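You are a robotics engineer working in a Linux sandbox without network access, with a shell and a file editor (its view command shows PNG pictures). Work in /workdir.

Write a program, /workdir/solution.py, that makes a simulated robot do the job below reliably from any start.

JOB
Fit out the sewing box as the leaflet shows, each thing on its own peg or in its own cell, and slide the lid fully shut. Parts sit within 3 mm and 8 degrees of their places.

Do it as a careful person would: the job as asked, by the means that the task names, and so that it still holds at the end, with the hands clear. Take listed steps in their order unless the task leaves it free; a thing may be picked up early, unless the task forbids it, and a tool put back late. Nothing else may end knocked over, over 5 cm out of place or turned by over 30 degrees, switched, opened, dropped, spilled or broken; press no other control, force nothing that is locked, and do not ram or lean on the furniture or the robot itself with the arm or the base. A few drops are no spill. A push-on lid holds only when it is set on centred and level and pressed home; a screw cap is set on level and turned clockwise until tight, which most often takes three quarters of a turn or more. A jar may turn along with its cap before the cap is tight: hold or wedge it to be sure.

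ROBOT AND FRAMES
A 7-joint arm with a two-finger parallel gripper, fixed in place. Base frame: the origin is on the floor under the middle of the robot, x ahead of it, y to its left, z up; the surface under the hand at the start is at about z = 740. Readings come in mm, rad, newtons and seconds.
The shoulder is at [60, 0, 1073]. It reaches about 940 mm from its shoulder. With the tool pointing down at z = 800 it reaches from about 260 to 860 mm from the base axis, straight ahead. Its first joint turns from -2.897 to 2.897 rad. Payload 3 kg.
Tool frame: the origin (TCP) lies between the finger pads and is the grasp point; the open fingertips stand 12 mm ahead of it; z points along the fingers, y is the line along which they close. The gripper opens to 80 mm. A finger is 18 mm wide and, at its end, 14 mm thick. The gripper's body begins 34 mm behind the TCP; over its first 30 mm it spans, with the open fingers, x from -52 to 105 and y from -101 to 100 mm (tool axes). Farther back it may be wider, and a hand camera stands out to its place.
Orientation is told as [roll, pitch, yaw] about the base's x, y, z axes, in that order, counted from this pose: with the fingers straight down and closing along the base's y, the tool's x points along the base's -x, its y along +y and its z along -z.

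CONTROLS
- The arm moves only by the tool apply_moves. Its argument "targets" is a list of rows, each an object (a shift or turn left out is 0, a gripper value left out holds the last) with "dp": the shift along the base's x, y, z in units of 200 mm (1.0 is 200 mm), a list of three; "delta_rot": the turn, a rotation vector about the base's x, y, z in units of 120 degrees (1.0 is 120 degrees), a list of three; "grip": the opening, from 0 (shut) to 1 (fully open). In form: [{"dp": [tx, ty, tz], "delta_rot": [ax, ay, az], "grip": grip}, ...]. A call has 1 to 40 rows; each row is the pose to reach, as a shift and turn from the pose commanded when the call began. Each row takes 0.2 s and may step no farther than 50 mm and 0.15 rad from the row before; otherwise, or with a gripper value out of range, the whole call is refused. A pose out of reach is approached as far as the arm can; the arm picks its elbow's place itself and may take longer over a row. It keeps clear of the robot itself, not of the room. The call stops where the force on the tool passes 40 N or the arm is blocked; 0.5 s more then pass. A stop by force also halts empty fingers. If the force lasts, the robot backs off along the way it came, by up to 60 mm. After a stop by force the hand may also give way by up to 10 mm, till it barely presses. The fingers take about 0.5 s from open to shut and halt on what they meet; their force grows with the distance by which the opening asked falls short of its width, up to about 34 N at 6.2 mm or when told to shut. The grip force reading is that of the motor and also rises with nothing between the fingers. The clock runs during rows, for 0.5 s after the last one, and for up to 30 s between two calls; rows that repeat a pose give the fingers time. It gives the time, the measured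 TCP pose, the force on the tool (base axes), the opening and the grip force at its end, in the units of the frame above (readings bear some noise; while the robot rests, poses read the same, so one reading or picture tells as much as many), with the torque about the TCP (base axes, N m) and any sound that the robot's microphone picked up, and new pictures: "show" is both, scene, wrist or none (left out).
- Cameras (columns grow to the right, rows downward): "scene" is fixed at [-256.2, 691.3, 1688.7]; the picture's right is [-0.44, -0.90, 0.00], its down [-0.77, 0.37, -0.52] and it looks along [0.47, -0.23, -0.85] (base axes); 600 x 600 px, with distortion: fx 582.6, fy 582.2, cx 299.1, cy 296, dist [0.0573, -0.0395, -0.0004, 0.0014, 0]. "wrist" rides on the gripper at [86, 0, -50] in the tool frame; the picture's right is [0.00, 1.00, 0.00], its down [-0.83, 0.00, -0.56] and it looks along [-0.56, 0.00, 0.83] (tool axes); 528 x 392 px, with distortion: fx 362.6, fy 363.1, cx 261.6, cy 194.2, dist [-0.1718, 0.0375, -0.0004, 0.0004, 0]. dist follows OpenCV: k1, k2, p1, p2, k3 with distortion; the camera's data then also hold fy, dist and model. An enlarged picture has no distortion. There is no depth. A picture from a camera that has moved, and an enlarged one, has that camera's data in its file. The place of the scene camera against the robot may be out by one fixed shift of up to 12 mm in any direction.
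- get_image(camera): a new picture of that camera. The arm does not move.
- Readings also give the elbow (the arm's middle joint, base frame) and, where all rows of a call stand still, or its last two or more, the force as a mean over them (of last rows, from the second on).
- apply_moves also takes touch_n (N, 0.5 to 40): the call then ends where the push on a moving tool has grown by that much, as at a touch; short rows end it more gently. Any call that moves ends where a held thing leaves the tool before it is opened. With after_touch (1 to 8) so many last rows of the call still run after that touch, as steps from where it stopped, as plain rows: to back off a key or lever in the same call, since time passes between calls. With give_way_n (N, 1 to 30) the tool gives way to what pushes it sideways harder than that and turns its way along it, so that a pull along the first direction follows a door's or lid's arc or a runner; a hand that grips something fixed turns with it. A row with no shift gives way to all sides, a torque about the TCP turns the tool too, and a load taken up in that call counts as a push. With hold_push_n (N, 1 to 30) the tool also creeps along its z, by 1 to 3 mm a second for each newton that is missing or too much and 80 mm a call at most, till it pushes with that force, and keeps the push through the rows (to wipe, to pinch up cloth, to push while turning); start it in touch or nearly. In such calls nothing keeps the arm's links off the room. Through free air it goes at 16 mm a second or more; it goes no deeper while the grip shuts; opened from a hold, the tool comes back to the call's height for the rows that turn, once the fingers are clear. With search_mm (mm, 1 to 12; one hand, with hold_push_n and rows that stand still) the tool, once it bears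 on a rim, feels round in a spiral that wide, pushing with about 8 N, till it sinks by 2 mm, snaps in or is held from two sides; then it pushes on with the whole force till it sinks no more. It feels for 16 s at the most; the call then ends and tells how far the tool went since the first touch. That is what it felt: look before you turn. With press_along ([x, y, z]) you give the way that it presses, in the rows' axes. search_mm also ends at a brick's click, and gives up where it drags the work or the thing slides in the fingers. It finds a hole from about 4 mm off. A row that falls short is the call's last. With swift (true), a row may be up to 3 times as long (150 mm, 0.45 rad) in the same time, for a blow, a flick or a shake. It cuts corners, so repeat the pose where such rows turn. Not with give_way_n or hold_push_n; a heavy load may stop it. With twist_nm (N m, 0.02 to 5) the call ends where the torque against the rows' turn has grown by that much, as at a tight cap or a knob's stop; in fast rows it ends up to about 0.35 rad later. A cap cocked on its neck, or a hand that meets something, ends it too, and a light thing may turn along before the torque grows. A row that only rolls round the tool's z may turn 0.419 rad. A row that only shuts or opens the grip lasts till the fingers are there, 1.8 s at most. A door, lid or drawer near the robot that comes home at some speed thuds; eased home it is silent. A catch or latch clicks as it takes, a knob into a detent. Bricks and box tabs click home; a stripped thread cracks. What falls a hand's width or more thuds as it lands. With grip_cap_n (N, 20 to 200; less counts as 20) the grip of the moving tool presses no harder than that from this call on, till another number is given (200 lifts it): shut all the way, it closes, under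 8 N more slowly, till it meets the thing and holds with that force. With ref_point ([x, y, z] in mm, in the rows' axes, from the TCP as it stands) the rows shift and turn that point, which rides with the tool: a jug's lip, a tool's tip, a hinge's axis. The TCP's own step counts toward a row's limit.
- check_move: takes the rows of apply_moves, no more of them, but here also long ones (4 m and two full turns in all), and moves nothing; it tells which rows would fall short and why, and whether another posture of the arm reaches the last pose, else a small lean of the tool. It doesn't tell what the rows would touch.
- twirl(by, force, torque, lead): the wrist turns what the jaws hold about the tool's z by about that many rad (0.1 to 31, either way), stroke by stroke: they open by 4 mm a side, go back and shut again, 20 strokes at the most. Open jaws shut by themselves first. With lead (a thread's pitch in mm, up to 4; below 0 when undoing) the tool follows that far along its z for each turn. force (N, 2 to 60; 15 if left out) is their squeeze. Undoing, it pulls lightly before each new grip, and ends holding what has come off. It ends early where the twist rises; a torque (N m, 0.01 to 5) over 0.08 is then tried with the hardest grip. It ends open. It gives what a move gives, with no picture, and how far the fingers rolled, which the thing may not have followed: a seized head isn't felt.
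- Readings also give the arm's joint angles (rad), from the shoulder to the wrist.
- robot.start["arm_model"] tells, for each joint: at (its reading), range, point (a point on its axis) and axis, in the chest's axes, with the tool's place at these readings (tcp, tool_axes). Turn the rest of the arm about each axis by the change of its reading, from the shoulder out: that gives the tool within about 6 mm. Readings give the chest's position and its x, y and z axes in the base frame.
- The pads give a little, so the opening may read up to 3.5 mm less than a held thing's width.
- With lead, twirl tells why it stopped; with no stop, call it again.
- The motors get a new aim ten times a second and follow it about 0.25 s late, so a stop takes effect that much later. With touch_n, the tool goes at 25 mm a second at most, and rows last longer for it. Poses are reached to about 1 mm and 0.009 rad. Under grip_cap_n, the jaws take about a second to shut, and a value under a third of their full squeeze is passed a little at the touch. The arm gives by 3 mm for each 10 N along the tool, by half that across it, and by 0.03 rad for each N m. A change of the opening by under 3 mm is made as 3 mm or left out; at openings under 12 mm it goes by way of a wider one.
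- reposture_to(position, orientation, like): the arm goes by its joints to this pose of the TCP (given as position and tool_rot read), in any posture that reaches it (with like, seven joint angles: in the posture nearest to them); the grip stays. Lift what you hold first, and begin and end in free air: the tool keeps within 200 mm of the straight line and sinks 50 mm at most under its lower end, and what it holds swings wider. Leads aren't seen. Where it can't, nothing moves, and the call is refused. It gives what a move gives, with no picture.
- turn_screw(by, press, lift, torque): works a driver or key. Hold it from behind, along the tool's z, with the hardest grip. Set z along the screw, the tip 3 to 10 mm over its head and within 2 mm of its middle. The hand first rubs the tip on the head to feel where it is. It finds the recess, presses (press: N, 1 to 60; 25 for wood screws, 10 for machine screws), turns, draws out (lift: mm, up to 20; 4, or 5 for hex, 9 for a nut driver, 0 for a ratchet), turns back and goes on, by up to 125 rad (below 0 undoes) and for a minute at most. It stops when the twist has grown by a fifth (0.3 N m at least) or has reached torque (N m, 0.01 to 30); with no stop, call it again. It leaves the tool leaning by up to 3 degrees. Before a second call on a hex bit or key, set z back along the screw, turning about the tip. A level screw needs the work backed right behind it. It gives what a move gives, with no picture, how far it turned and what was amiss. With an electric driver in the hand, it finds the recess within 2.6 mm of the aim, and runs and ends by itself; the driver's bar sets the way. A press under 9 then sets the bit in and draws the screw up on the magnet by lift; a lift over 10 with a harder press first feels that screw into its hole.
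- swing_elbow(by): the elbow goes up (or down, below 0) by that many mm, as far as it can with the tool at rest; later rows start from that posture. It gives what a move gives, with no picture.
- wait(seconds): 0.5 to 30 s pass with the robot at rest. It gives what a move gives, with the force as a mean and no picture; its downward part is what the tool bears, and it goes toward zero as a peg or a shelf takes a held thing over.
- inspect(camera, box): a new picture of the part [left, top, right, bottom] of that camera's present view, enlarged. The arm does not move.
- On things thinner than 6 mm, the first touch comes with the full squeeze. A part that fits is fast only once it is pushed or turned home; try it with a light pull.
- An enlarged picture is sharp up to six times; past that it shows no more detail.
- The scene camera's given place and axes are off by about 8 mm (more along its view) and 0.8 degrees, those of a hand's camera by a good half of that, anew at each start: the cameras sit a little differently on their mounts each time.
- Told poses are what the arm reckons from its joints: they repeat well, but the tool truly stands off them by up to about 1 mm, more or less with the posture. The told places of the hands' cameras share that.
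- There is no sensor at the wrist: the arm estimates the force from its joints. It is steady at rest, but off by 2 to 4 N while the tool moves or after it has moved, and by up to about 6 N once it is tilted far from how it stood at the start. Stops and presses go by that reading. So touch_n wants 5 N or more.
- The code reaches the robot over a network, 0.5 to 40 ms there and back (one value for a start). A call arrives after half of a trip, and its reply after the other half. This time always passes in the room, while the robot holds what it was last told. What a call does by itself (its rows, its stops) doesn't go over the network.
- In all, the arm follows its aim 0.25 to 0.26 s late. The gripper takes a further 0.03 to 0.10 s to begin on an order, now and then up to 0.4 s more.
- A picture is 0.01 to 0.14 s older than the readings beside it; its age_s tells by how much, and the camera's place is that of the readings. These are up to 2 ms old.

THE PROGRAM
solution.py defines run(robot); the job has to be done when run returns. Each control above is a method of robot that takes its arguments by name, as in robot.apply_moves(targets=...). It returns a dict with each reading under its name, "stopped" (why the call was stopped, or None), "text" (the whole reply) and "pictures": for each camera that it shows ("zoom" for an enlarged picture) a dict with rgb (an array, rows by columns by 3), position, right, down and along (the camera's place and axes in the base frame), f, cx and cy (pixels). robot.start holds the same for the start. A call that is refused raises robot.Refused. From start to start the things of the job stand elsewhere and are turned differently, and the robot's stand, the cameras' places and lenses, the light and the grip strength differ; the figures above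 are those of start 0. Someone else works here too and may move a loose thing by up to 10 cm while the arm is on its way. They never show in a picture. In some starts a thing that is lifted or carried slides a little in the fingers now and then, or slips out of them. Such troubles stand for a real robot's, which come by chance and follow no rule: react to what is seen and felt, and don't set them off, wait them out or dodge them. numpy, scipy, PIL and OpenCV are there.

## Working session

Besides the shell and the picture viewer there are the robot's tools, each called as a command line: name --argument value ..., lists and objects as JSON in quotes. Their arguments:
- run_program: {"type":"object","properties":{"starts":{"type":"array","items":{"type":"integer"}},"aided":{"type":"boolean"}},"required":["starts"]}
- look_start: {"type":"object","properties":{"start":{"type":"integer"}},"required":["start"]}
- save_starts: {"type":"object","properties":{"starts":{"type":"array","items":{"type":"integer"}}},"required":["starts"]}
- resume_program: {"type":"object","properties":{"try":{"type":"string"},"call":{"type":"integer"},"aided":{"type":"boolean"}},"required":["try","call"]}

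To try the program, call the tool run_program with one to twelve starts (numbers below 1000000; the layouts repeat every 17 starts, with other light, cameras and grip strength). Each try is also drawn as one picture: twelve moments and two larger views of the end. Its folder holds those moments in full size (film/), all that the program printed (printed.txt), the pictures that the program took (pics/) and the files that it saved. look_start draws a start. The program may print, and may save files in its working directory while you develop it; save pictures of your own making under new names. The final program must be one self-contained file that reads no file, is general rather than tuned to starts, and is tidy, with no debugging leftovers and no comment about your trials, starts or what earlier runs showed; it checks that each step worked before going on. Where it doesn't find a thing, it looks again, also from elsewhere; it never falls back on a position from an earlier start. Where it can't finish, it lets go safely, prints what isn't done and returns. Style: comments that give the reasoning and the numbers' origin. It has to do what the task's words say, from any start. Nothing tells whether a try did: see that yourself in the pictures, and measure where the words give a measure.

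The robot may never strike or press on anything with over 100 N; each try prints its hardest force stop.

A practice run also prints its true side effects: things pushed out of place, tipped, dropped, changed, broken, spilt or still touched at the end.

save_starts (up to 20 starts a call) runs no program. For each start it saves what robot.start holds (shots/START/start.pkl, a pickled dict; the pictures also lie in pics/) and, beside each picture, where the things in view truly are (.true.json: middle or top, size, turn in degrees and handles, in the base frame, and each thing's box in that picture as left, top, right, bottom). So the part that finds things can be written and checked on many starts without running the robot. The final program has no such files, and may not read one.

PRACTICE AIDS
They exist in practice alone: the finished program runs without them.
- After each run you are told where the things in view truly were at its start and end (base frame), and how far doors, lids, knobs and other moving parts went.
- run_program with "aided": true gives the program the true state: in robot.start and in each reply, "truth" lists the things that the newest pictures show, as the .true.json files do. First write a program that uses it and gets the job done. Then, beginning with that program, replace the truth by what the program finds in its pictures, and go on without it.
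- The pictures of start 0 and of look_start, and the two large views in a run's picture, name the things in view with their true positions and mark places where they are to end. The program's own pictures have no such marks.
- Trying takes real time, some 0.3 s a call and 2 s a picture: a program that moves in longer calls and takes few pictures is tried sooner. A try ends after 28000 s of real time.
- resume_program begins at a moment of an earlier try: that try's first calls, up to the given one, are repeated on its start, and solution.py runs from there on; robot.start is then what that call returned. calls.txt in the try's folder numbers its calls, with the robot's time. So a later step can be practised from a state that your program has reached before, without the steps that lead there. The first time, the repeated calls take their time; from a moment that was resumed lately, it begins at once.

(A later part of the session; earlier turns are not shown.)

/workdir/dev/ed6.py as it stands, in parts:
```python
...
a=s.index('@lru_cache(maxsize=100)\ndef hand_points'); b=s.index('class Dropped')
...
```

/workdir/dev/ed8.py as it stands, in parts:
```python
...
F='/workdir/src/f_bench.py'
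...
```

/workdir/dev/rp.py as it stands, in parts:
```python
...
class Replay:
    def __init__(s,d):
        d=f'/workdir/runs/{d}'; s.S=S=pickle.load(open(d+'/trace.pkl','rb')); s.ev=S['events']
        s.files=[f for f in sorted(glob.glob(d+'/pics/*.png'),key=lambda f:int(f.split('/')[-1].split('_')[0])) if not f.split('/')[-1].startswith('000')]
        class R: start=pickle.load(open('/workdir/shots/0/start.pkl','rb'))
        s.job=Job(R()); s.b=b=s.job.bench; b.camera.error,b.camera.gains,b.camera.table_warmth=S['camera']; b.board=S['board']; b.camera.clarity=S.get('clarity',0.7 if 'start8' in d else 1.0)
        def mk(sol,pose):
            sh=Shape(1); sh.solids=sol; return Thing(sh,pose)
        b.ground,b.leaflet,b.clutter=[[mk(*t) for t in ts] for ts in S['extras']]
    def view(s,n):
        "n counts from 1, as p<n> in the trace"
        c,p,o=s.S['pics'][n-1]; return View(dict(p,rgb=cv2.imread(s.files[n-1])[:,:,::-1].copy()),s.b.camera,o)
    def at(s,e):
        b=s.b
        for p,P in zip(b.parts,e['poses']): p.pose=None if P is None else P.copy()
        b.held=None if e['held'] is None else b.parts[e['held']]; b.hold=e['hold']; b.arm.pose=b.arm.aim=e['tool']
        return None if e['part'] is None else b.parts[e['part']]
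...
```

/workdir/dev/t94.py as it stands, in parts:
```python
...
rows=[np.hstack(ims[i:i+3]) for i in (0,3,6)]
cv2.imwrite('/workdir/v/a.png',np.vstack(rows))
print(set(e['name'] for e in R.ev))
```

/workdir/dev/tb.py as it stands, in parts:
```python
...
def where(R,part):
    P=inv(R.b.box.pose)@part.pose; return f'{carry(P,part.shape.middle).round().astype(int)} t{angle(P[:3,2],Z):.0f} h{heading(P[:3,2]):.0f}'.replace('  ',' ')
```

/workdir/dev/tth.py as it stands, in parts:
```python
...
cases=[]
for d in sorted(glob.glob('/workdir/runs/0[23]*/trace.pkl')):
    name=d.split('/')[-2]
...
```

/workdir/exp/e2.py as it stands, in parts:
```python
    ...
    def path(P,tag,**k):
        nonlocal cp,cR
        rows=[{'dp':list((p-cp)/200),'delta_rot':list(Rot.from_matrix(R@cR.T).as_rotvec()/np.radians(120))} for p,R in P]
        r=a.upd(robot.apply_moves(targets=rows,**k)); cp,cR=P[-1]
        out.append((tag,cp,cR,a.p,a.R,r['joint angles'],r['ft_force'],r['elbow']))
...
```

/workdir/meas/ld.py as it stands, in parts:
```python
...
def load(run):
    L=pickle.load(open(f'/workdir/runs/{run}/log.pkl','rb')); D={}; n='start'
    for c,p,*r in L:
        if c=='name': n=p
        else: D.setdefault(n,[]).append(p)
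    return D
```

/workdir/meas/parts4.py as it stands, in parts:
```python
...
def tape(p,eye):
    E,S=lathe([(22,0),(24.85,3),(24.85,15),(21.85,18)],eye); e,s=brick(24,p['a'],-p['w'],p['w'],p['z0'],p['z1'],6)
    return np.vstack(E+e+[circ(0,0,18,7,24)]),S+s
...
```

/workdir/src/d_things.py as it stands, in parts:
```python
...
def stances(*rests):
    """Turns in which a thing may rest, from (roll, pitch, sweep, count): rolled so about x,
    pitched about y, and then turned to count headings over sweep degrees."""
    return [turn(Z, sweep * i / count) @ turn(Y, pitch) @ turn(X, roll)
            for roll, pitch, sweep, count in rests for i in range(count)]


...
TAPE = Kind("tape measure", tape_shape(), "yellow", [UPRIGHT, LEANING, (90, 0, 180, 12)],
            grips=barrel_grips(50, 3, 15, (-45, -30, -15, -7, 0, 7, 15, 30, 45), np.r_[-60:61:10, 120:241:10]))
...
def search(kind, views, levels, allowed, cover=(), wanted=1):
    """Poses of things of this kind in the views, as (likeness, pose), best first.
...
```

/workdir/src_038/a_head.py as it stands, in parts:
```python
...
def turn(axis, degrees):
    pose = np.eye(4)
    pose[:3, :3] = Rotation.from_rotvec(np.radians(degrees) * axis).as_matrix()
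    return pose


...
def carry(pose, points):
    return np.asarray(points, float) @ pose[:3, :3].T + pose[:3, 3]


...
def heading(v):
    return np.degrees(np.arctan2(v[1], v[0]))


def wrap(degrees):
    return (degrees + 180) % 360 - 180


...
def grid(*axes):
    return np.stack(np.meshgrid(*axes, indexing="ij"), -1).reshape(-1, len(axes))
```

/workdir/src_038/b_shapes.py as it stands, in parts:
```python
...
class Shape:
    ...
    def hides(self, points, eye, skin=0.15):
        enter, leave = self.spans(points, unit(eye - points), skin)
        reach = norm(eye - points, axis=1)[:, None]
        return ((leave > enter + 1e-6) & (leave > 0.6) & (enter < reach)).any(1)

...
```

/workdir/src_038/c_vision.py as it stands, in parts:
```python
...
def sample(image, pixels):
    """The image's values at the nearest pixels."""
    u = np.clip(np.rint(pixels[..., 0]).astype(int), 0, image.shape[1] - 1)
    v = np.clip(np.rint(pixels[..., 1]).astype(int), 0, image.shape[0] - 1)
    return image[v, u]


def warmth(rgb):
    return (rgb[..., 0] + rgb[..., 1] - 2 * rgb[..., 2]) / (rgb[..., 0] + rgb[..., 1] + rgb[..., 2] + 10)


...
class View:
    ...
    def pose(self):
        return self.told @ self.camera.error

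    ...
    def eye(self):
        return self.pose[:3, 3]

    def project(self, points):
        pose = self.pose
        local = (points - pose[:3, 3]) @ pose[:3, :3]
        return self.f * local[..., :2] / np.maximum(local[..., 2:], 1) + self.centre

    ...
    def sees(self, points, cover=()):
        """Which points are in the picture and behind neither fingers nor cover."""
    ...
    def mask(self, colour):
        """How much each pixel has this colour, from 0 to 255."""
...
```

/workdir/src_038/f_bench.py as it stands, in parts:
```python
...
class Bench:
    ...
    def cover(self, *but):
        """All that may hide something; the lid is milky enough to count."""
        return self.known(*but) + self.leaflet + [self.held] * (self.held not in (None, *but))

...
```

```bash
cd /workdir && grep -h " tab " runs/03[0-9]*/trace.txt | cut -c1-140 | awk '{print}' | head -120; ls runs | awk -F_ '{print $1}' | uniq -c | tail -15
```

```text
[530s p84]   tab True [ 358.7 -202.6    9.6] tilt 0 yaw 51 | est-true [-1.2 -0.8 -0.4] tilt 0 yaw 50.0
[579s p93]   tab True [ 264.  -144.6    9.4] tilt 0 yaw 22 | est-true [-1.2 -1.1 -0.6] tilt 0 yaw 21.0
[473s p76]   tab True [ 290.  -174.7    9.8] tilt 0 yaw 52 | est-true [ 0.1 -1.  -0.4] tilt 0 yaw 53.0
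[509s p83]   tab True [151.7 -80.1   9.6] tilt 0 yaw -9 | est-true [ 0.5 -0.3 -0.4] tilt 0 yaw -8.0
[567s p93]   tab False [254.5 -44.1   9.8] tilt 0 yaw -149 | est-true [ 0.5 -0.6 -0.4] tilt 0 yaw -150.0
[562s p95]   tab True [ 164.  -221.6    9.9] tilt 0 yaw 126 | est-true [-47.4 -57.3  -0.4] tilt 0 yaw 45.0
[601s p104]   tab True [ 155.6 -147.     9.8] tilt 0 yaw 43 | est-true [-0.7  1.5 -0.4] tilt 0 yaw 45.0
[640s p111]   tab True [-223.9 -195.    10.2] tilt 0 yaw -1 | est-true [-1.   1.7 -0.5] tilt 0 yaw 1.0
[661s p115]   tab True [-223.7 -195.2   10.5] tilt 0 yaw 0 | est-true [-1.   1.3 -0.3] tilt 0 yaw 1.0
[679s p119]   tab True [-223.8 -194.6   10. ] tilt 0 yaw -1 | est-true [-0.6  1.9 -0.7] tilt 0 yaw 1.0
[699s p123]   tab True [-223.6 -195.2   10.4] tilt 0 yaw -1 | est-true [-1.   1.3 -0.3] tilt 0 yaw 1.0
[719s p127]   tab True [-223.5 -195.2   10.4] tilt 0 yaw 0 | est-true [-0.9  1.3 -0.3] tilt 0 yaw 1.0
[738s p131]   tab True [-223.5 -195.3   10.2] tilt 0 yaw 0 | est-true [-0.9  1.2 -0.5] tilt 0 yaw 1.0
[757s p135]   tab True [-223.6 -195.1   10.5] tilt 0 yaw -1 | est-true [-0.8  0.4 -0.3] tilt 0 yaw 1.0
[791s p141]   tab True [-224.4 -190.7   10.4] tilt 0 yaw -0 | est-true [-0.4  1.1 -0.3] tilt 0 yaw 2.0
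[812s p146]   tab True [-224.7 -190.7   10.1] tilt 0 yaw -0 | est-true [-0.6  1.2 -0.6] tilt 0 yaw 2.0
[844s p151]   tab True [-224.7 -192.3   10.3] tilt 0 yaw 1 | est-true [-0.7  1.2 -0.4] tilt 0 yaw 2.0
[875s p156]   tab True [-224.2 -191.8    9.8] tilt 0 yaw -1 | est-true [-1.   1.1 -0.9] tilt 0 yaw 1.0
[905s p161]   tab True [-225.5 -192.3    9.8] tilt 0 yaw 0 | est-true [-1.3  0.7 -0.9] tilt 0 yaw 2.0
[1162s p209]   tab True [-224.2 -191.6   10. ] tilt 0 yaw -1 | est-true [-0.1  1.7 -0.2] tilt 0 yaw 2.0
[1181s p213]   tab True [-223.6 -192.4    9.4] tilt 0 yaw -20 | est-true [-0.2  0.7 -0.9] tilt 0 yaw 2.0
[1280s p243]   tab True [-224.2 -192.2    9.6] tilt 0 yaw -22 | est-true [-0.5  1.3 -0.7] tilt 0 yaw 2.0
[610s p106]   tab True [ 266.  -191.6    9.8] tilt 0 yaw -109 | est-true [-0.6 -0.7 -0.1] tilt 0 yaw -109.0
[644s p112]   tab True [ 75.9 -14.1  15. ] tilt 0 yaw -124 | est-true [-1.  -0.2  0.1] tilt 180 yaw -50.0
[927s p163]   tab True [ 76.  -13.8  14.7] tilt 0 yaw -143 | est-true [-0.6 -0.2 -0.1] tilt 180 yaw -50.0
[536s p79]   tab True [ 161.  -267.2    9.4] tilt 0 yaw 132 | est-true [-1.  -0.1 -0.5] tilt 0 yaw 133.0
[589s p89]   tab True [ 218.9 -211.     9.7] tilt 0 yaw 83 | est-true [-1.3 -0.5 -0.3] tilt 0 yaw 85.0
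[648s p117]   tab True [ 198.  -216.1    9.5] tilt 0 yaw -94 | est-true [-0.9  0.7 -0.3] tilt 0 yaw -94.0
[679s p123]   tab True [ 125.5 -107.    12.7] tilt 0 yaw -63 | est-true [-0.7  0.2  0.2] tilt 0 yaw -63.0
[680s p104]   tab True [ 368.4 -267.4    7. ] tilt 18 yaw -165 | est-true [-0.8  1.2 -0. ] tilt 18 yaw -166.0
[670s p104]   tab True [ 370.5 -271.5    6.1] tilt 17 yaw -58 | est-true [-0.6 -0.7 -0.7] tilt 17 yaw -57.0
[812s p123]   tab True [ 410.4 -179.4    7.1] tilt 24 yaw -166 | est-true [ 0.1 -0.2 -0.1] tilt 23 yaw -166.0
[684s p106]   tab True [ 357.  -201.6   10.5] tilt 0 yaw 49 | est-true [1.6 0.2 0.2] tilt 0 yaw 50.0
[733s p110]   tab True [ 290.3 -175.1   10.1] tilt 0 yaw 52 | est-true [ 0.  -1.2 -0.1] tilt 0 yaw 53.0
[712s p105]   tab True [ 164.6 -220.2    9.9] tilt 0 yaw 39 | est-true [-0.9 -0.3 -0.4] tilt 0 yaw 40.0
[711s p114]   tab True [ 341.9 -184.1   10. ] tilt 0 yaw 163 | est-true [ 0.7  0.2 -0.7] tilt 0 yaw 164.0
[754s p117]   tab True [ 264.1 -192.6    9.1] tilt 0 yaw -109 | est-true [-0.1  1.6 -0.1] tilt 0 yaw -109.0
[652s p102]   tab True [ 310.  -182.1    9.3] tilt 0 yaw 149 | est-true [-0.8 -0.6 -0.2] tilt 0 yaw 148.0
[692s p108]   tab True [292.3 -82.5   9.5] tilt 0 yaw 14 | est-true [-0.6 -0.7  0.2] tilt 0 yaw 15.0
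[928s p134]   tab True [ 357.  -178.8    9.2] tilt 0 yaw 130 | est-true [ 1.   0.7 -0.3] tilt 0 yaw 131.0
[970s p140]   tab True [ 211.  -133.2    9.2] tilt 0 yaw 0 | est-true [ 1.1  1.2 -0.4] tilt 0 yaw 1.0
[687s p115]   tab False [ 293.5 -323.8    9.5] tilt 25 yaw 168 | est-true [ 1.6  0.5 -1.3] tilt 24 yaw 168.0
[714s p120]   tab True [ 239.  -209.7   10.8] tilt 0 yaw -150 | est-true [ 0.5  0.7 -0.7] tilt 0 yaw -150.0
[754s p115]   tab True [ 217.2 -158.7    9.3] tilt 0 yaw -34 | est-true [ 0.7 -0.6 -0.3] tilt 0 yaw -34.0
[822s p135]   tab True [ 289.5 -174.6    9.4] tilt 0 yaw 52 | est-true [-0.  -1.4 -0.6] tilt 0 yaw 53.0
[915s p134]   tab True [ 264.7 -192.     9.7] tilt 0 yaw -110 | est-true [-0.7 -0.6  0.1] tilt 0 yaw -109.0
[830s p134]   tab True [ 159.7 -268.7    9.7] tilt 0 yaw 133 | est-true [-1.1 -0.4 -0. ] tilt 0 yaw 133.0
[868s p140]   tab True [ 163.7 -259.2    9.1] tilt 0 yaw 127 | est-true [-0.5  0.5 -0.6] tilt 0 yaw 126.0
[912s p147]   tab True [ 224.7 -133.3    9.7] tilt 0 yaw 29 | est-true [-0.6  0.  -0.3] tilt 0 yaw 30.0
[1007s p157]   tab True [ 412.2 -177.4    7.5] tilt 24 yaw -165 | est-true [ 0.  -0.7 -0.2] tilt 23 yaw -166.0
[1041s p163]   tab True [ 299.8 -130.9    9. ] tilt 0 yaw -133 | est-true [-0.2 -1.5  0.1] tilt 0 yaw -133.0
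[670s p105]   tab True [ 369.  -267.2    5.7] tilt 19 yaw -166 | est-true [1.3 1.1 0.3] tilt 18 yaw -166.0
[649s p106]   tab False [ 356.9 -203.8   10.2] tilt 0 yaw 50 | est-true [-0.3 -1.6 -0.8] tilt 0 yaw 50.0
[684s p112]   tab True [239.3 -74.7  10. ] tilt 0 yaw 44 | est-true [-0.5 -1.1 -0.7] tilt 0 yaw 45.0
[714s p119]   tab True [164.8 -54.2  10. ] tilt 0 yaw 8 | est-true [ 0.3 -1.4 -0.6] tilt 0 yaw 9.0
[747s p125]   tab True [227.4 -69.5   9.9] tilt 0 yaw -124 | est-true [-0.4 -1.1 -0.8] tilt 0 yaw -124.0
[665s p105]   tab True [ 165.1 -219.6    9.9] tilt 0 yaw 39 | est-true [ 1.3 -0.3 -0.8] tilt 0 yaw 40.0
[725s p114]   tab True [ 265.  -192.     9.4] tilt 0 yaw -109 | est-true [-0.8 -0.8 -0.9] tilt 0 yaw -109.0
[692s p115]   tab True [ 293.6 -323.1    9. ] tilt 24 yaw 167 | est-true [-0.9  0.9  0. ] tilt 24 yaw 168.0
[701s p108]   tab True [ 300.5 -260.2    9.6] tilt 0 yaw -126 | est-true [-0.2 -0.2 -0.8] tilt 0 yaw -126.0
[842s p128]   tab True [ 300.1 -260.1    9.4] tilt 0 yaw -127 | est-true [-0.4 -1.3 -0.6] tilt 0 yaw -126.0
[826s p132]   tab True [ 410.3 -179.9    8.1] tilt 23 yaw -167 | est-true [-0.7 -0.4 -0.4] tilt 23 yaw -166.0
[847s p126]   tab True [ 412.4 -176.6    8.4] tilt 24 yaw -166 | est-true [ 0.9 -1.1 -0.5] tilt 23 yaw -166.0
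[662s p103]   tab True [ 300.8 -260.5    9.8] tilt 0 yaw -126 | est-true [-0.4 -1.3 -0.5] tilt 0 yaw -126.0
[978s p143]   tab True [ 411.9 -179.2    8. ] tilt 24 yaw -166 | est-true [-0.5 -0.  -0.4] tilt 23 yaw -166.0
[749s p111]   tab True [ 265.2 -191.9    9.7] tilt 0 yaw -109 | est-true [-0.1  0.3 -0.2] tilt 0 yaw -109.0
[716s p108]   tab True [ 310.9 -177.5   10.5] tilt 0 yaw 148 | est-true [-0.2 -0.8 -0.4] tilt 0 yaw 148.0
[757s p114]   tab True [276.4 -80.4  10.4] tilt 0 yaw 14 | est-true [-0.1 -0.6 -0.1] tilt 0 yaw 15.0
[875s p129]   tab True [ 357.5 -177.3    9.7] tilt 0 yaw 131 | est-true [ 1.3  0.5 -0.5] tilt 0 yaw 131.0
[716s p117]   tab True [ 291.4 -323.9    9.2] tilt 25 yaw 168 | est-true [ 1.3  0.1 -1. ] tilt 24 yaw 168.0
[796s p121]   tab True [ 216.2 -158.8    9.5] tilt 0 yaw -35 | est-true [ 1.  -1.3  0.3] tilt 0 yaw -34.0
[668s p104]   tab True [ 160.8 -269.6    9.2] tilt 0 yaw 133 | est-true [-0.3  0.8 -0.9] tilt 0 yaw 133.0
[701s p109]   tab False [ 269.6 -149.2    9.9] tilt 0 yaw 120 | est-true [-0.2  0.4 -0.6] tilt 0 yaw 120.0
[733s p114]   tab True [ 269.7 -149.3   10.3] tilt 0 yaw -146 | est-true [-0.3  0.3 -0.2] tilt 0 yaw 30.0
[772s p120]   tab False [ 269.3 -148.9    9.8] tilt 0 yaw -165 | est-true [-0.3  0.3 -0.5] tilt 0 yaw 6.0
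[812s p126]   tab False [ 269.8 -149.     9.7] tilt 0 yaw -157 | est-true [-0.2  1.1 -0.5] tilt 0 yaw -3.0
[852s p132]   tab False [ 270.1 -149.    10. ] tilt 0 yaw -168 | est-true [-0.   0.9 -0.5] tilt 0 yaw -15.0
[892s p138]   tab True [ 269.2 -148.3    9.8] tilt 0 yaw -164 | est-true [-0.1  0.9 -0.4] tilt 0 yaw -22.0
[932s p144]   tab False [ 269.8 -148.3    9.9] tilt 0 yaw -161 | est-true [ 0.2  0.5 -0.5] tilt 0 yaw -28.0
[973s p150]   tab False [ 269.6 -148.7   10. ] tilt 0 yaw -166 | est-true [-0.4  0.5 -0.4] tilt 0 yaw -44.0
[1014s p156]   tab True [ 269.7 -149.     9.6] tilt 0 yaw -66 | est-true [-0.3  1.4 -0.6] tilt 0 yaw -65.0
[812s p120]   tab True [ 198.1 -215.9    9.9] tilt 0 yaw -94 | est-true [ 0.8  1.2 -0.5] tilt 0 yaw -94.0
[754s p122]   tab True [ 373.  -251.8    5.6] tilt 17 yaw -89 | est-true [-0.4 -1.3 -0.8] tilt 16 yaw -89.0
[871s p123]   tab True [ 299.8 -261.3    9.8] tilt 0 yaw -126 | est-true [-0.4  1.  -0.3] tilt 0 yaw -126.0
      1 025
      2 026
     12 027
      6 028
      2 029
      6 030
     12 031
      6 032
      4 033
      4 034
      6 035
      6 036
     12 037
      2 038
     12 039
```

```bash
cd /workdir/dev && grep -n "COLOURS" -A8 ../src/c_vision.py | head -24; grep -n "def tape_shape" -A10 ../src/*.py; cat > mktab.py <<'E'
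from rp import *
import re
data=[]
for d in sorted(glob.glob('/workdir/runs/0[23]*')):
    if not os.path.exists(d+'/trace.pkl') or int(d.split('/')[-1][:3])<27: continue
    L=[l for l in open(d+'/trace.txt') if '  tab ' in l and 'est-true' in l]
    if not L: continue
    try: R=Replay(d.split('/')[-1])
    except Exception as ex: print(d,ex); continue
    for l in L:
        n=int(re.search(r' p(\d+)\]',l).group(1))
        es=[e for e in R.ev if e['name']=='locate' and e['pic']<=n]
        e=es[-1]; part=R.at(e)
        if part.kind is not TAPE or part.pose is None: continue
        m=re.search(r'est-true \[(.*?)\] tilt (\d+) yaw (\S+)',l)
        if norm(np.array(m.group(1).split(),float))>5 or int(m.group(2))>40: continue
        yaw=float(m.group(3))
        k=min(range(360),key=lambda k:abs(wrap(heading((part.pose@turn(Z,k))[:3,0])-yaw)))
        data.append((d.split('/')[-1],R.ev.index(e) if False else [i for i,x in enumerate(R.ev) if x is e][0],list(range(e['pic']-1,n+1)),k))
pickle.dump(data,open('tab.pkl','wb')); print(len(data),sum(len(x[2]) for x in data))
E
OMP_NUM_THREADS=1 timeout 500 python3 mktab.py
```

```text
8:COLOURS = {
9-    "board": (192, 236, 0.17), "pink": (300, 346, 0.28), "orange": (5, 31, 0.60),
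10-    "green": (100, 175, 0.30), "purple": (243, 290, 0.32), "brass": (20, 100, 0.35),
11-    "yellow": (39, 62, 0.45), "red": (345, 372, 0.45), "wood": (20, 46, 0.17),
12-    "brown": (-25, 38, 0.20), "deep blue": (195, 230, 0.30),
13-}
14-BOARD_BLUE = np.array([0.725, 0.99, 1.32])
15-PLAN_HALF, PLAN_STEP = 1200, 2
16-MARGIN = 40     # px by which a picture grows all round as its distortion is taken out
--
154:                low, high, least = COLOURS[colour]
155-                off = abs(wrap(hue - (low + high) / 2)) - (high - low) / 2
156-                share = ramp(off, 3, -3) * ramp(saturation, least - 0.06, least + 0.06)
157-            if colour == "brass":
158-                share = np.maximum(share, self.rgb[..., 1] > 235)       # it mirrors the lamps
159-            self.masks[colour] = (255 * share).astype(np.uint8)
160-        return self.masks[colour]
161-
162-    def plain_felt(self, cream):
../src/b_shapes.py:275:def tape_shape():
../src/b_shapes.py-276-    return Shape(2.0).lathe([(22, 0), (25, 3), (25, 15), (22, 18)]).ring(7, 18)
../src/b_shapes.py-277-
../src/b_shapes.py-278-
../src/b_shapes.py-279-def cushion_shape():
../src/b_shapes.py-280-    return Shape(2.0).lathe([(24.8, 0), (24.8, 13.7), (22, 13.7), (24.6, 19), (24.2, 24), (22, 29),
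../src/b_shapes.py-281-                             (16.5, 33), (8, 35.7)], smooth=(2, 3, 4, 5, 6, 7))
../src/b_shapes.py-282-
../src/b_shapes.py-283-Traceback (most recent call last):
  File "/workdir/dev/mktab.py", line 5, in <module>
    if not os.path.exists(d+'/trace.pkl') or int(d.split('/')[-1][:3])<27: continue
           ^^
NameError: name 'os' is not defined. Did you forget to import 'os'?
```

```bash
cd /workdir/dev && sed -i 's/^import re$/import re,os/' mktab.py && OMP_NUM_THREADS=1 timeout 500 python3 mktab.py && cat > ttab.py <<'E'
from rp import *
data=pickle.load(open('tab.pkl','rb'))
# unwrap strips of the flank
rows=[]; R=None; store=[]
for d,ei,pics,k in data:
    R=Replay(d); tape=R.at(R.ev[ei]); P=tape.pose@turn(Z,k)
    for n in pics:
        if R.S['pics'][n-1][0]!='wrist': continue
        v=R.view(n); eye=carry(inv(P),v.eye)
        h=heading(eye); el=np.degrees(np.arctan2(eye[2],norm(eye[:2])))
        store.append((d,n,h,el))
        if abs(h)<60 and len(rows)<120:
            px=v.project(carry(P,(25,0,9))).astype(int)
            if not(24<px[0]<v.rgb.shape[1]-24 and 24<px[1]<v.rgb.shape[0]-24): continue
            c=cv2.resize(v.rgb[px[1]-24:px[1]+24,px[0]-24:px[0]+24][:,:,::-1].astype(np.uint8),(120,120),interpolation=cv2.INTER_CUBIC)
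            cv2.putText(c,f"{h:.0f} e{el:.0f}",(2,12),0,0.4,(255,255,255),1); rows.append(c)
while len(rows)%12: rows.append(np.zeros_like(rows[0]))
cv2.imwrite('/workdir/v/a.png',np.vstack([np.hstack(rows[i:i+12]) for i in range(0,len(rows),12)]))
print(len(store))
E
OMP_NUM_THREADS=1 timeout 500 python3 ttab.py
```

```text
96 409
409
```

View /workdir/v/a.png

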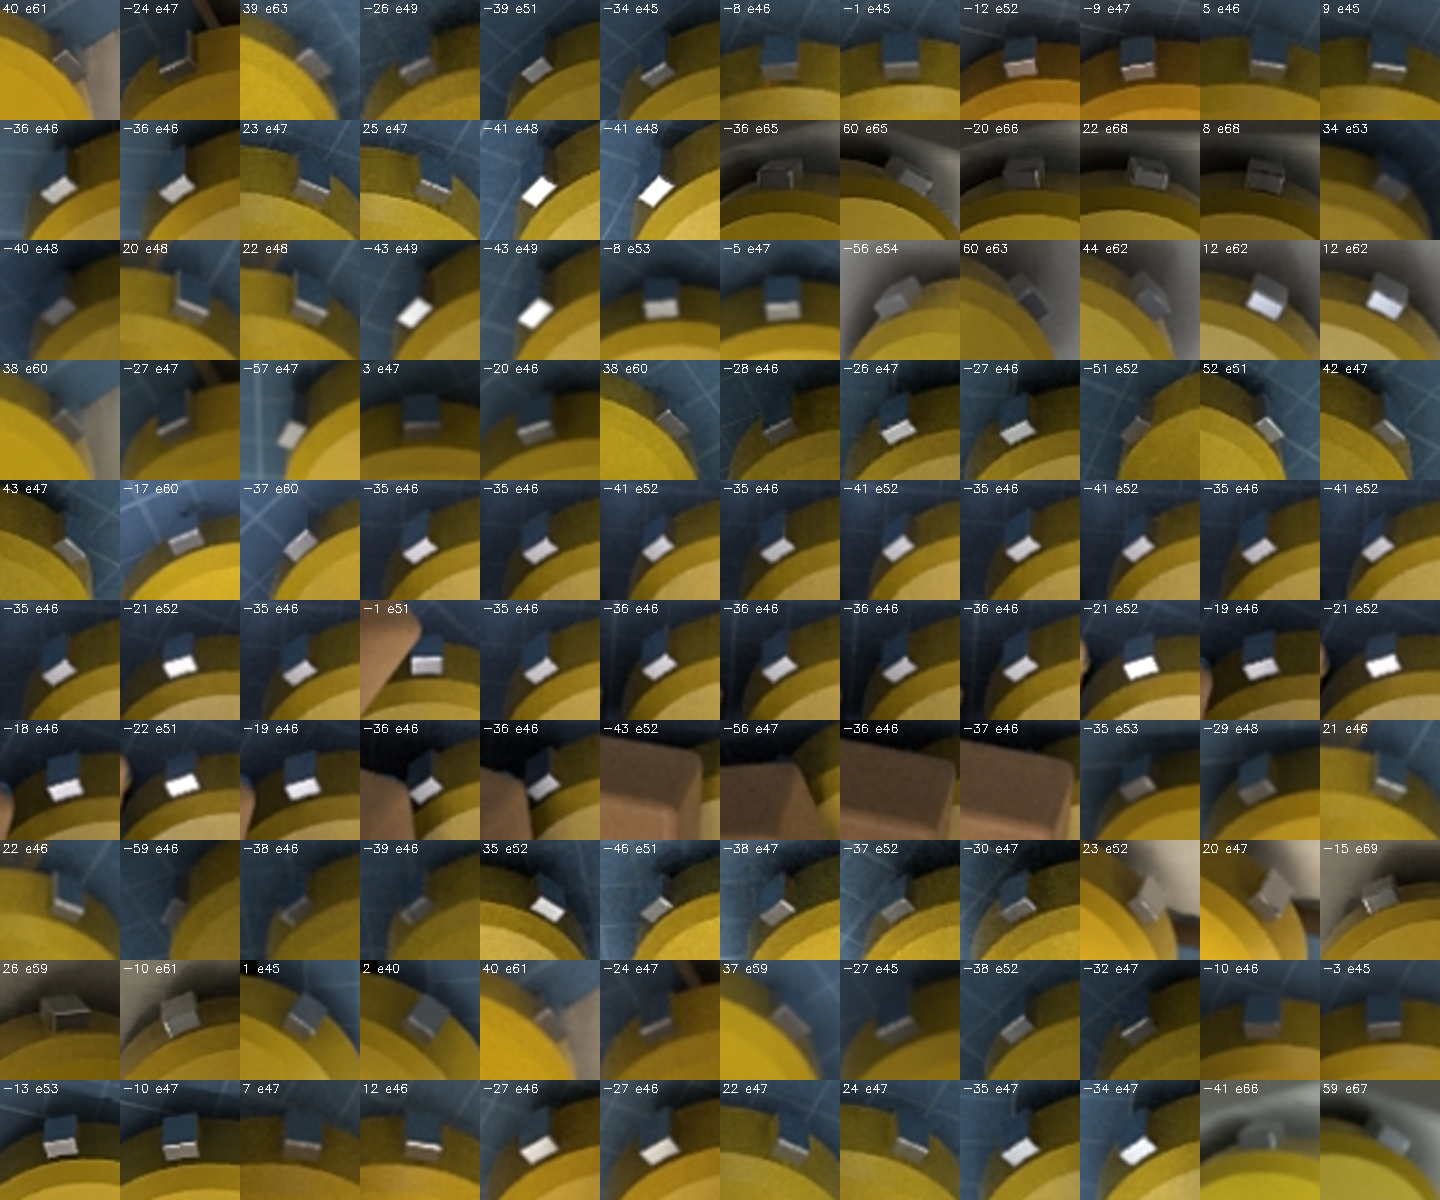

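```bash
cd /workdir/dev && cat > ttab2.py <<'E'
from rp import *
data=pickle.load(open('tab.pkl','rb'))
tab, spins = grid([25.7, 27], [-2.2, 0, 2.2], [6.5, 9, 11.5]), stances((0, 0, 360, 180))
out=[]
for d,ei,pics,k in data:
    R=Replay(d); tape=R.at(R.ev[ei]); P=tape.pose@turn(Z,k); b=R.b; tape.pose=P
    vs=[]
    for n in pics:
        if R.S['pics'][n-1][0]!='wrist': continue
        v=R.view(n); rgb=cv2.GaussianBlur(v.rgb,(0,0),0.8)*b.camera.gains.astype(np.float32)
        rec=[]
        for spun in spins:
            pose=P@spun; eye=carry(inv(pose),v.eye); h=heading(eye-tab[0])
            if abs(h)<80:
                pts=carry(pose,tab[tape.shape.hides(tab,2*tab[0]-eye,1)])
                px=v.project(pts[v.sees(pts,b.cover())])
                rec.append((h,sample(rgb,px) if len(px) else np.zeros((0,3)),sample(v.mask('yellow'),px)))
            else: rec.append((h,np.zeros((0,3)),np.zeros(0)))
        vs.append(rec)
    out.append((d,pics,vs))
pickle.dump(out,open('tab2.pkl','wb'))
E
time OMP_NUM_THREADS=1 timeout 570 python3 ttab2.py; grep -n "def sample" -A10 ../src/*.py;  grep -n "def warmth" -A5 ../src/*.py
```

```text
../src/c_vision.py:41:def sample(image, pixels):
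../src/c_vision.py-42-    """The image's values at the nearest pixels."""
../src/c_vision.py-43-    u = np.clip(np.rint(pixels[..., 0]).astype(int), 0, image.shape[1] - 1)
../src/c_vision.py-44-    v = np.clip(np.rint(pixels[..., 1]).astype(int), 0, image.shape[0] - 1)
../src/c_vision.py-45-    return image[v, u]
../src/c_vision.py-46-
../src/c_vision.py-47-
../src/c_vision.py-48-def warmth(rgb):
../src/c_vision.py-49-    return (rgb[..., 0] + rgb[..., 1] - 2 * rgb[..., 2]) / (rgb[..., 0] + rgb[..., 1] + rgb[..., 2] + 10)
../src/c_vision.py-50-
../src/c_vision.py-51-
../src/c_vision.py:48:def warmth(rgb):
../src/c_vision.py-49-    return (rgb[..., 0] + rgb[..., 1] - 2 * rgb[..., 2]) / (rgb[..., 0] + rgb[..., 1] + rgb[..., 2] + 10)
../src/c_vision.py-50-
../src/c_vision.py-51-
../src/c_vision.py-52-class Camera:
../src/c_vision.py-53-    """What has been learned about a camera: its mount's error, its colour cast,
real	0m38.412s
user	0m39.110s
sys	0m1.722s
```

```bash
cd /workdir/dev && cat > ttab3.py <<'E'
from rp import *
import warnings; warnings.simplefilter('ignore')
out=pickle.load(open('tab2.pkl','rb'))
def old(rec): return np.array([(1-2/255*m).sum() if abs(h)<50 else 0 for h,c,m in rec])
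def mk(off,lim,ref,least,base,rel):
    def f(rec):
        h=np.array([r[0] for r in rec]); n=np.array([len(r[1]) for r in rec])
        p=np.array([np.maximum(warmth(r[1]),0).mean() if len(r[1])>=least and abs(r[0])<ref else np.nan for r in rec])
        side=np.fmin(np.roll(p,off),np.roll(p,-off))
        c=(side-p)-base if not rel else (side-p)/(side+0.1)-base
        return np.nan_to_num(np.where(abs(h)<lim,c*n,0))
    return f
ang=abs(wrap(np.arange(180)*2))
def ev(name,f,show=False):
    T=[];F=[];bad=0;FS=[]
    for d,pics,vs in out:
        tot=0
        for rec in vs:
            s=f(rec); tot=tot+s
            if abs(rec[0][0])<40 and len(rec[0][1])>=4: T.append(s[ang<=6].max())
            F.append(s[ang>24].max())
            if show and F[-1]>show: print('  false',d,pics,F[-1].round(1),ang[ang>24][s[ang>24].argmax()])
        FS.append(tot[ang>24].max())
        if ang[tot.argmax()]>10: bad+=1; show and print('  bad',d,pics,tot.max().round(1),ang[tot.argmax()])
    print(name,'true pct',np.percentile(T,[0,2,5,10,50]).round(2).tolist(),'false',np.percentile(F,[90,98,100]).round(2).tolist(),'sum false',np.sort(FS)[-3:].round(2).tolist(),'bad',bad,len(T))
if __name__=='__main__':
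    ev('old',old)
    for off in (9,11):
      for ref in (65,80):
        for rel,base in ((0,0.1),(0,0.2),(1,0.2),(1,0.35)):
            ev(f'{off} {ref} {rel} {base}',mk(off,50,ref,2,base,rel))
E
time OMP_NUM_THREADS=1 timeout 570 python3 ttab3.py
```

```text
old true pct [5.0, 5.0, 8.0, 9.0, 12.0] false [0.0, 6.81, 9.0] sum false [5.18, 9.0, 11.52] bad 8 101
9 65 0 0.1 true pct [1.12, 1.33, 1.62, 1.93, 4.17] false [0.58, 0.79, 0.98] sum false [0.92, 1.05, 1.06] bad 9 101
9 65 0 0.2 true pct [0.32, 0.75, 0.83, 1.1, 3.03] false [0.0, 0.0, 0.12] sum false [0.0, 0.02, 0.12] bad 0 101
9 65 1 0.2 true pct [1.94, 3.05, 3.71, 4.88, 7.07] false [0.53, 0.8, 1.05] sum false [0.94, 0.96, 0.97] bad 8 101
9 65 1 0.35 true pct [1.19, 2.3, 2.6, 3.5, 5.1] false [0.0, 0.0, 0.0] sum false [0.0, 0.0, 0.0] bad 0 101
9 80 0 0.1 true pct [1.12, 1.33, 1.58, 1.72, 4.17] false [0.58, 0.76, 0.98] sum false [0.92, 1.05, 1.06] bad 9 101
9 80 0 0.2 true pct [0.32, 0.46, 0.81, 1.07, 2.95] false [0.0, 0.0, 0.12] sum false [0.0, 0.02, 0.12] bad 0 101
9 80 1 0.2 true pct [1.94, 3.05, 3.71, 4.88, 7.07] false [0.53, 0.8, 1.05] sum false [0.86, 0.94, 0.97] bad 8 101
9 80 1 0.35 true pct [1.19, 2.3, 2.6, 3.48, 5.1] false [0.0, 0.0, 0.0] sum false [0.0, 0.0, 0.0] bad 0 101
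11 65 0 0.1 true pct [0.79, 1.45, 1.6, 2.14, 4.44] false [0.78, 0.99, 1.07] sum false [1.13, 1.49, 1.68] bad 8 101
11 65 0 0.2 true pct [0.1, 0.85, 0.89, 1.19, 3.27] false [0.0, 0.13, 0.26] sum false [0.15, 0.16, 0.26] bad 0 101
11 65 1 0.2 true pct [2.0, 3.04, 3.46, 4.97, 6.82] false [0.75, 1.03, 1.32] sum false [1.45, 1.62, 2.43] bad 8 101
11 65 1 0.35 true pct [1.25, 2.28, 2.56, 3.62, 5.0] false [0.0, 0.0, 0.17] sum false [0.0, 0.0, 0.17] bad 0 101
11 80 0 0.1 true pct [0.79, 1.45, 1.6, 2.02, 4.02] false [0.78, 0.99, 1.07] sum false [1.13, 1.49, 1.68] bad 8 101
11 80 0 0.2 true pct [0.1, 0.85, 0.89, 1.11, 2.85] false [0.0, 0.13, 0.26] sum false [0.15, 0.16, 0.26] bad 1 101
11 80 1 0.2 true pct [2.0, 3.04, 3.46, 4.8, 6.82] false [0.75, 1.03, 1.32] sum false [1.45, 1.62, 2.43] bad 8 101
11 80 1 0.35 true pct [1.25, 2.28, 2.56, 3.45, 4.97] false [0.0, 0.0, 0.17] sum false [0.0, 0.0, 0.17] bad 0 101
real	0m5.246s
user	0m5.104s
sys	0m0.134s
```

```bash
cd /workdir && sed -n 1,314p src/e_arm.py
```

```text
# --------------------------------------------------------------------- arm

SHOULDER = np.array([60.0, 0.0, 1073.0])
OPEN = 80.0


def twist(poses):
    """The tool's turn about the upright (degrees), its lean left aside."""
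    r = poses[..., :3, :3] @ DOWN[:3, :3]
    return np.degrees(np.arctan2(r[..., 1, 0] - r[..., 0, 1], r[..., 0, 0] + r[..., 1, 1]))


def bearing(points):
    return np.degrees(np.arctan2(points[..., 1], points[..., 0] - SHOULDER[0]))


def spin(poses):
    """How far the last joint is from the middle of its range, which spans 164 degrees each way."""
    return wrap(twist(poses) - bearing(poses[..., :3, 3]) - 45)


def span(points):
    """How far out the points are from the first joint's axis."""
    return norm((points - SHOULDER)[..., :2], axis=-1)


def strain(poses):
    """A cost for how awkward each tool pose is; infinite where it is out of reach.

    By the arm's model the wrist's centre lies 207 mm behind the TCP and 88 mm toward the
    shoulder.  Upper arm (327 mm) and forearm (393 mm) keep it 205 to 719 mm from the shoulder.
    The wrist bends back by 33 degrees at most, and near straight the arm may wind it round.
    """
    def arccos(values):
        return np.degrees(np.arccos(np.clip(values, -1, 1)))

    ahead = poses[..., :3, 2]
    wrist = poses[..., :3, 3] - 207 * ahead - SHOULDER
    wrist = wrist - 88 * unit(wrist - (wrist * ahead).sum(-1, keepdims=True) * ahead)
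    reach, outward = norm(wrist, axis=-1), unit(wrist * (1, 1, 0))
    # Angles from straight up; the forearm's own axis lies 12 degrees off the line from elbow to wrist.
    forearm = arccos(wrist[..., 2] / reach) + arccos((393 ** 2 + reach ** 2 - 327 ** 2) / (786 * reach)) + 12
    bend = 180 - np.degrees(np.arctan2((ahead * outward).sum(-1), -ahead[..., 2])) - forearm
    tilt, roll, turned = arccos(-ahead[..., 2]), arccos(poses[..., 2, 1]) - 90, abs(spin(poses))
    cost = (tilt / 25) ** 2 + (roll / 12) ** 2 + 4 * (
        ramp(reach, 665, 710) + ramp(reach, 275, 220) + ramp(turned, 110, 150) + ramp(bend, 10, -25))
    return np.where((reach > 710) | (reach < 220) | (turned > 150) | (tilt > 58) | (bend < -30), np.inf, cost)


def route(start, end, stride, least_span=0):
    """Poses on the way to end, at most stride mm and 0.13 rad apart: straight, but bowed out round
    the robot to the least span.  The hand turns that way round which keeps the last joint in its range."""
    leans = [rotvec(turn(Z, twist(pose)) @ DOWN, pose) for pose in (start, end)]
    count = 1
    while True:
        poses = [start]
        for t in np.arange(1, count + 1) / count:
            point = (1 - t) * start[:3, 3] + t * end[:3, 3]
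            point += unit((point - SHOULDER) * (1, 1, 0)) * max(0, least_span - span(point))
            upright = turn(Z, bearing(point) + 45 + (1 - t) * spin(start) + t * spin(end)) @ DOWN
            poses.append(nudge(upright, np.r_[point, (1 - t) * leans[0] + t * leans[1]], np.zeros(3)))
        excess = max(max(norm((b - a)[:3, 3]) / stride, norm(rotvec(a, b)) / 0.13)
                     for a, b in itertools.pairwise(poses))
        if excess <= 1:
            return poses[1:]
        count = int(count * excess) + 1


def raised(pose, z):
    """The pose lifted to at least that height."""
    return shift(z=max(0.0, z - pose[2, 3])) @ pose


@lru_cache
def hand_points(fine):
    """Points on the shut hand in the tool frame, and how each moves as the opening grows.
    Without fine only the corners are given."""
    def between(low, high, step):
        return np.linspace(low, high, int((high - low) / step) + 2 if fine else 2)

    # A finger by its z: half width, inner and outer face.  It is straight for
    # 18 mm from the tip and then bends outward to its mount.
    zs, halves, inners, outers = np.array([(-34, 11, 11, 26), (-22, 9, 10, 25), (-4, 9, 0, 15), (TIP, 9, 0, 14.3)]).T
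    points = []
    for z in np.unique(np.r_[zs, between(zs[0], TIP, 2.5)]):
        half, inner, outer = (np.interp(z, zs, values) for values in (halves, inners, outers))
        xs, ys = between(-half, half, 3), between(inner, outer, 3)
        points += [(x, s * y, z, s / 2) for x, y in grid(xs, ys) for s in (-1, 1)
                   if z == TIP or abs(x) == half or y == outer]
    # Body, the block at its back, the camera, and the wrist above them.  A wall of the box, 8 mm thick,
    # must not fit between the points of the lowest ones.
    for xs, ys, zs in (((-20, 20), (-101, 101), (-50, -35)), ((-32, 32), (-103, 103), (-100, -55)),
                       ((-52, -28), (-18, 18), (-75, -45)), ((70, 100), (-22, 22), (-69, -47)),
                       ((70, 110), (-22, 22), (-100, -66)), ((-55, 55), (-55, 55), (-280, -100))):
        block = grid(between(*xs, 12), between(*ys, 7 if zs[1] > -50 else 12), between(*zs, 25))
        points += [(*p, 0) for p in block if p[0] in xs or p[1] in ys or p[2] == zs[1]]
    return np.array(points)[:, :3], np.outer(np.array(points)[:, 3], Y)


def clearance(things, tools, opening, fine=True, most=10.0):
    """The least room, up to most, between the hand and the things at each tool pose.  Behind
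    the fingers the hand is known less well: there 3 mm, or most of a smaller gap, don't count."""
    points, moves = hand_points(fine)
    points = points + np.multiply.outer(opening, moves)
    gaps = distance(things, points @ tools[:, :3, :3].transpose(0, 2, 1) + tools[:, None, :3, 3], most + 3)
    return np.minimum(np.where(moves.any(1), gaps, np.maximum(gaps - 3, 0.3 * gaps)).min(1), most)


def crowding(room):
    """A cost for having so little room; infinite under 0.4 mm."""
    return np.where(room > 0.4, 12 / np.clip(room, 0.4, 8) - 1.5, np.inf)


class Dropped(Exception):
    """The held thing has left the fingers."""


class Arm:
    """Moves by absolute tool poses, in the frame in which the wrist camera's place is told."""

    def __init__(self, robot):
        self.robot = robot
        camera_says = told_pose(robot.start["pictures"]["wrist"]) @ inv(MOUNT)
        self.offset = camera_says[:3, 3] - robot.start["position"]
        self.read(robot.start)
        self.aim = self.pose
        self.load = 0.0         # the opening read as the held thing was gripped; 0 with empty fingers
        self.stalled = False    # whether the joints couldn't follow a move

    def read(self, reply):
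        self.pose = shift(*(reply["position"] + self.offset))
        self.pose[:3, :3] = Rotation.from_euler("xyz", reply["tool_rot"]).as_matrix() @ DOWN[:3, :3]
        self.opening, self.joints = reply["gripper_width"], reply["joint angles"]

    def rows(self, poses):
        return [{"dp": list((pose[:3, 3] - self.aim[:3, 3]) / 200),
                 "delta_rot": list(rotvec(self.aim, pose) / np.radians(120))} for pose in poses]

    def follow(self, poses, opening=None, **options):
        """Go through the poses; tells whether the last one was reached without a stop."""
        while poses:
            # A row tells its turn from where the call began, so keep that under half a turn.
            count = next((i for i, p in enumerate(poses[:40]) if norm(rotvec(self.aim, p)) > 2.8), 40)
            leg, poses = poses[:count], poses[count:]
            grip = {} if opening is None else {"grip": min(opening / OPEN, 1.0)}
            reply = self.robot.apply_moves(targets=[row | grip for row in self.rows(leg)], **options)
            self.read(reply)
            if self.load and self.opening < max(0.8, self.load / 2):
                self.aim = self.pose
                raise Dropped
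            miss = np.r_[self.pose[:3, 3] - leg[-1][:3, 3], rotvec(leg[-1], self.pose)]
            if reply["stopped"] or norm(miss[:3]) > 2.5 or norm(miss[3:]) > 0.025:
                self.aim = self.pose
                self.stalled |= "out of reach" in reply["text"] or "blocked" in str(reply["stopped"])
                return False
            # The next rows count from the pose commanded, which the readings only
            # scatter round: follow them slowly.
            self.aim = nudge(leg[-1], 0.25 * miss, leg[-1][:3, 3])
        return True

    def go(self, pose, stride=20):
        return self.follow(route(self.aim, pose, stride))

    def feel(self, pose, slow=15, touch=7):
        """Go there unless something is touched; the last slow mm at 10 mm/s,
        since the arm runs on for a quarter of a second after a touch."""
        way = self.aim[:3, 3] - pose[:3, 3]
        near = shift(*(unit(way) * slow)) @ pose
        poses = route(self.aim, near, 5) + route(near, pose, 2) if norm(way) > slow else route(self.aim, pose, 2)
        return self.follow(poses, touch_n=touch)

    def rise(self, mm):
        """Straight up, gently at first."""
        start = shift(z=min(mm, 12)) @ self.aim
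        return self.follow(route(self.aim, start, 5) + route(start, shift(z=mm) @ self.aim, 20))

    def grip(self, opening):
        self.load = 0.0
        self.read(self.robot.apply_moves(targets=[{"grip": min(opening / OPEN, 1.0)}]))

    def change_posture(self, control, **arguments):
        with contextlib.suppress(self.robot.Refused):
            self.read(control(**arguments))
        self.aim = self.pose

    def swing_elbow(self, mm):
        self.change_posture(self.robot.swing_elbow, by=mm)

    def unwind(self):
        """The arm picks its own posture and can wind its 3rd and 5th joints up toward their ends,
        where no pose is reached any more.  Then go high over everything and back to the first posture."""
        if self.stalled or abs(self.joints[2]) > 1.7 or abs(self.joints[4]) > 2.1:
            start = self.robot.start
            for _ in range(int(TABLE + 340 - self.aim[2, 3]) // 40):
                self.follow([shift(z=40) @ self.aim])
            self.change_posture(self.robot.reposture_to, position=start["position"],
                                orientation=start["tool_rot"], like=start["joint angles"])
            self.stalled = False


# ---------------------------------------------------------------- planning

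def repeats(tools, shunned):
    """A cost for each tool pose that is much like ones that have failed."""
    gaps = [abs(tools - tool) for tool in shunned]
    return sum(4 * ((gap[..., :3, :3].max((-2, -1)) < 0.2) & (gap[..., :3, 3].max(-1) < 15)) for gap in gaps)


class Options:
    """One end of a transfer: what each grip costs at each pose that the thing may have
    there.  The costs start too low and are worked out only where they may matter."""

    def __init__(self, grips, poses, costs, obstacles, play, shunned=(), rolls=(0,)):
        """With rolls, the pads may also stand askew by so many degrees: closing, they tip
        the thing.  But the higher pad may miss a wide thing that is barely reached."""
        self.grips, self.obstacles, self.play = grips, obstacles, play
        square = np.array(poses) @ np.array([grip.pose for grip in grips])[:, None]
        self.tools = np.hstack([square @ shift(z=TIP - 3) @ turn(X, roll) @ shift(z=3 - TIP) for roll in rolls])
        risks = [grip.width * (1 + grip.cost / 2) / 50 for grip in grips]
        askew = np.outer(risks, np.repeat(np.abs(rolls), len(poses)))
        self.plain = strain(self.tools) + repeats(self.tools, shunned) + np.resize(costs, askew.shape[1]) + askew
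        self.costs, self.room = self.plain.copy(), np.zeros(self.plain.shape)
        self.least = self.costs.min(1)
        self.checks = np.zeros(self.plain.shape, int)

    def prefer(self, tool):
        """Charge for turning the hand away from this pose."""
        self.plain += abs(spin(self.tools) - spin(tool)) / 15
        self.costs = self.plain.copy()

    def improve(self, g):
        """Check the best pose for this grip one step further; False if nothing is left to check."""
        best = self.costs[g].argmin()
        if self.checks[g, best] == 2:
            return False
        fine = bool(self.checks[g, best])
        cheapest = np.argsort(self.costs[g])[:50]
        some = [best] if fine else cheapest[(self.checks[g, cheapest] == 0) & np.isfinite(self.costs[g, cheapest])]
        room = clearance(self.obstacles, self.tools[g, some], self.grips[g].width + self.play, fine)
        self.room[g, some], self.costs[g, some] = room, self.plain[g, some] + crowding(room)
        self.checks[g, some] += 1
        self.least[g] = self.costs[g].min()
        return True


class Plan:
    """The cheapest grip that suits all ends; for each end the index of the thing's
    pose, the tool's pose and the room round the hand.  Its cost is infinite if none does."""

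    def __init__(self, *ends):
        grips = ends[0].grips
        own = np.array([grip.cost for grip in grips])
        while True:
            totals = own + sum(end.least for end in ends)
            g = totals.argmin()
            if np.isinf(totals[g]) or not any(end.improve(g) for end in ends):
                break
        self.cost, self.grip = totals[g], grips[g]
        self.picks = [end.costs[g].argmin() for end in ends]
        self.tools = [end.tools[g, i] for end, i in zip(ends, self.picks)]
        self.rooms = [end.room[g, i] for end, i in zip(ends, self.picks)]


def pads_on(part, tools):
    """What the pads would close on at each tool pose, by lines drawn from one to the other: how far the part
    reaches to either side, how thick it is well inside the pads, and a cost.  That grows where the part
    stands askew, is thicker beyond the pads or slopes up past their edges, or is barely reached."""
    xs, zs = np.array([-10.5, -9, -6.5, -3.5, 0, 3.5, 6.5, 9, 10.5]), TIP - np.array([-1.5, 0, 2.5, 5.5, 9, 13, 17])
    local, spots = inv(part.pose) @ tools, grid(xs, [0], zs)
    points = spots @ local[:, :3, :3].transpose(0, 2, 1) + local[:, None, :3, 3]
    enter, leave = part.shape.spans(points.reshape(-1, 3), np.repeat(local[:, :3, 1], len(spots), axis=0), 0)
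    sides = np.where(leave > enter, [-enter, leave], -99).max(2).reshape(2, -1, len(xs), len(zs))
    thick = np.maximum(sides.sum(0), 0)
    beyond, inside, deep = (thick[:, i:len(xs) - i, i:].max((1, 2)) for i in (0, 2, 3))
    left, right = sides[..., 1:-1, 1:].max((2, 3))
    slope = sides.max((2, 3)).sum(0) - left - right
    lever = norm((tools[:, :3, 3] + 7 * tools[:, :3, 2] - part.middle)[:, :2], axis=1)
    costs = ((left + right - inside) / 2 + 1.5 * (beyond - inside) + 2 * slope
             + 3 * (1 - deep / np.maximum(inside, 4)) + lever / 6)
    return left, right, inside, np.where((inside > 4) & (left + right < OPEN - 8) & (costs < 12), costs, np.inf)


def find_grip(part, obstacles, shunned, roam):
    """A grip on a part in a tight spot, by shrinking random search among all poses of the hand; its cost is
    infinite if none fits.  The part may be thought dragged by about roam mm first.  Gives the grip and that way."""
    reach, skin = min(part.shape.radius, 30), carry(part.pose, part.shape.skin)
    least_gap = min(0, distance(obstacles, skin, 1).min()) - 0.5
    # A trial is the fingertips' place from the part's middle, the hand's heading, tilt and roll, and the way.
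    sizes = np.array([reach / 2, reach / 2, reach / 2, 400, 22, 10, roam, roam])
    trials = RANDOM.normal(size=(16000, 8)) * sizes
    for shrink in 0.75 ** np.arange(8):
        tools = np.tile(shift(*part.middle), (len(trials), 1, 1))
        tools[:, :3, :3] = Rotation.from_euler("ZYX", trials[:, 3:6], degrees=True).as_matrix()
        tools[:, :3, 3] += trials[:, :3]
        tools = tools @ DOWN @ shift(z=-TIP)
        left, right, inside, costs = np.hstack([pads_on(part, some) for some in np.array_split(tools, 8)])
        tools[:, :3, 3] += tools[:, :3, 1] * (right - left)[:, None] / 2
        ways, moved, rooms = np.c_[trials[:, 6:], 0 * left], tools.copy(), 0 * left
        moved[:, :3, 3] += ways
        costs += strain(moved) + repeats(moved, shunned) + norm(ways, axis=1) / 5
        for some in np.array_split(np.argsort(costs)[:min(4000, np.isfinite(costs).sum())], 8):
            if len(some):
                path = skin + np.linspace(0.25, 1, 4)[:, None, None, None] * ways[some, None]
                free = distance(obstacles, path, 1).min((0, 2)) > least_gap
                room = clearance(obstacles, moved[some], (left + right)[some] + PLAY, most=4)
                rooms[some] = np.where(free, room, -99)
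        # Poses with too little room are kept in the search: the less they lack, the better.
        costs += np.where(rooms == 0, np.inf, np.minimum(crowding(rooms), 30) + 10 * np.maximum(0.4 - rooms, 0))
        best = np.argsort(costs)[:60]
        steps = RANDOM.normal(size=(12, len(best), 8)) * np.minimum(sizes, (4, 4, 4, 12, 12, 6, 4, 4)) * shrink
        trials = np.vstack([trials[best], *(trials[best] + steps * (RANDOM.random(steps.shape) < 0.6))])
    clear = (rooms[best] > 0.4) & (clearance([part], tools[best], (left + right)[best] + PLAY) > 0.3)
    i, cost = best[clear.argmax()], 0 if clear.any() else np.inf
    return Grip(inv(part.pose) @ tools[i], left[i] + right[i], cost + costs[i], 0.4 * inside[i]), ways[i]
```

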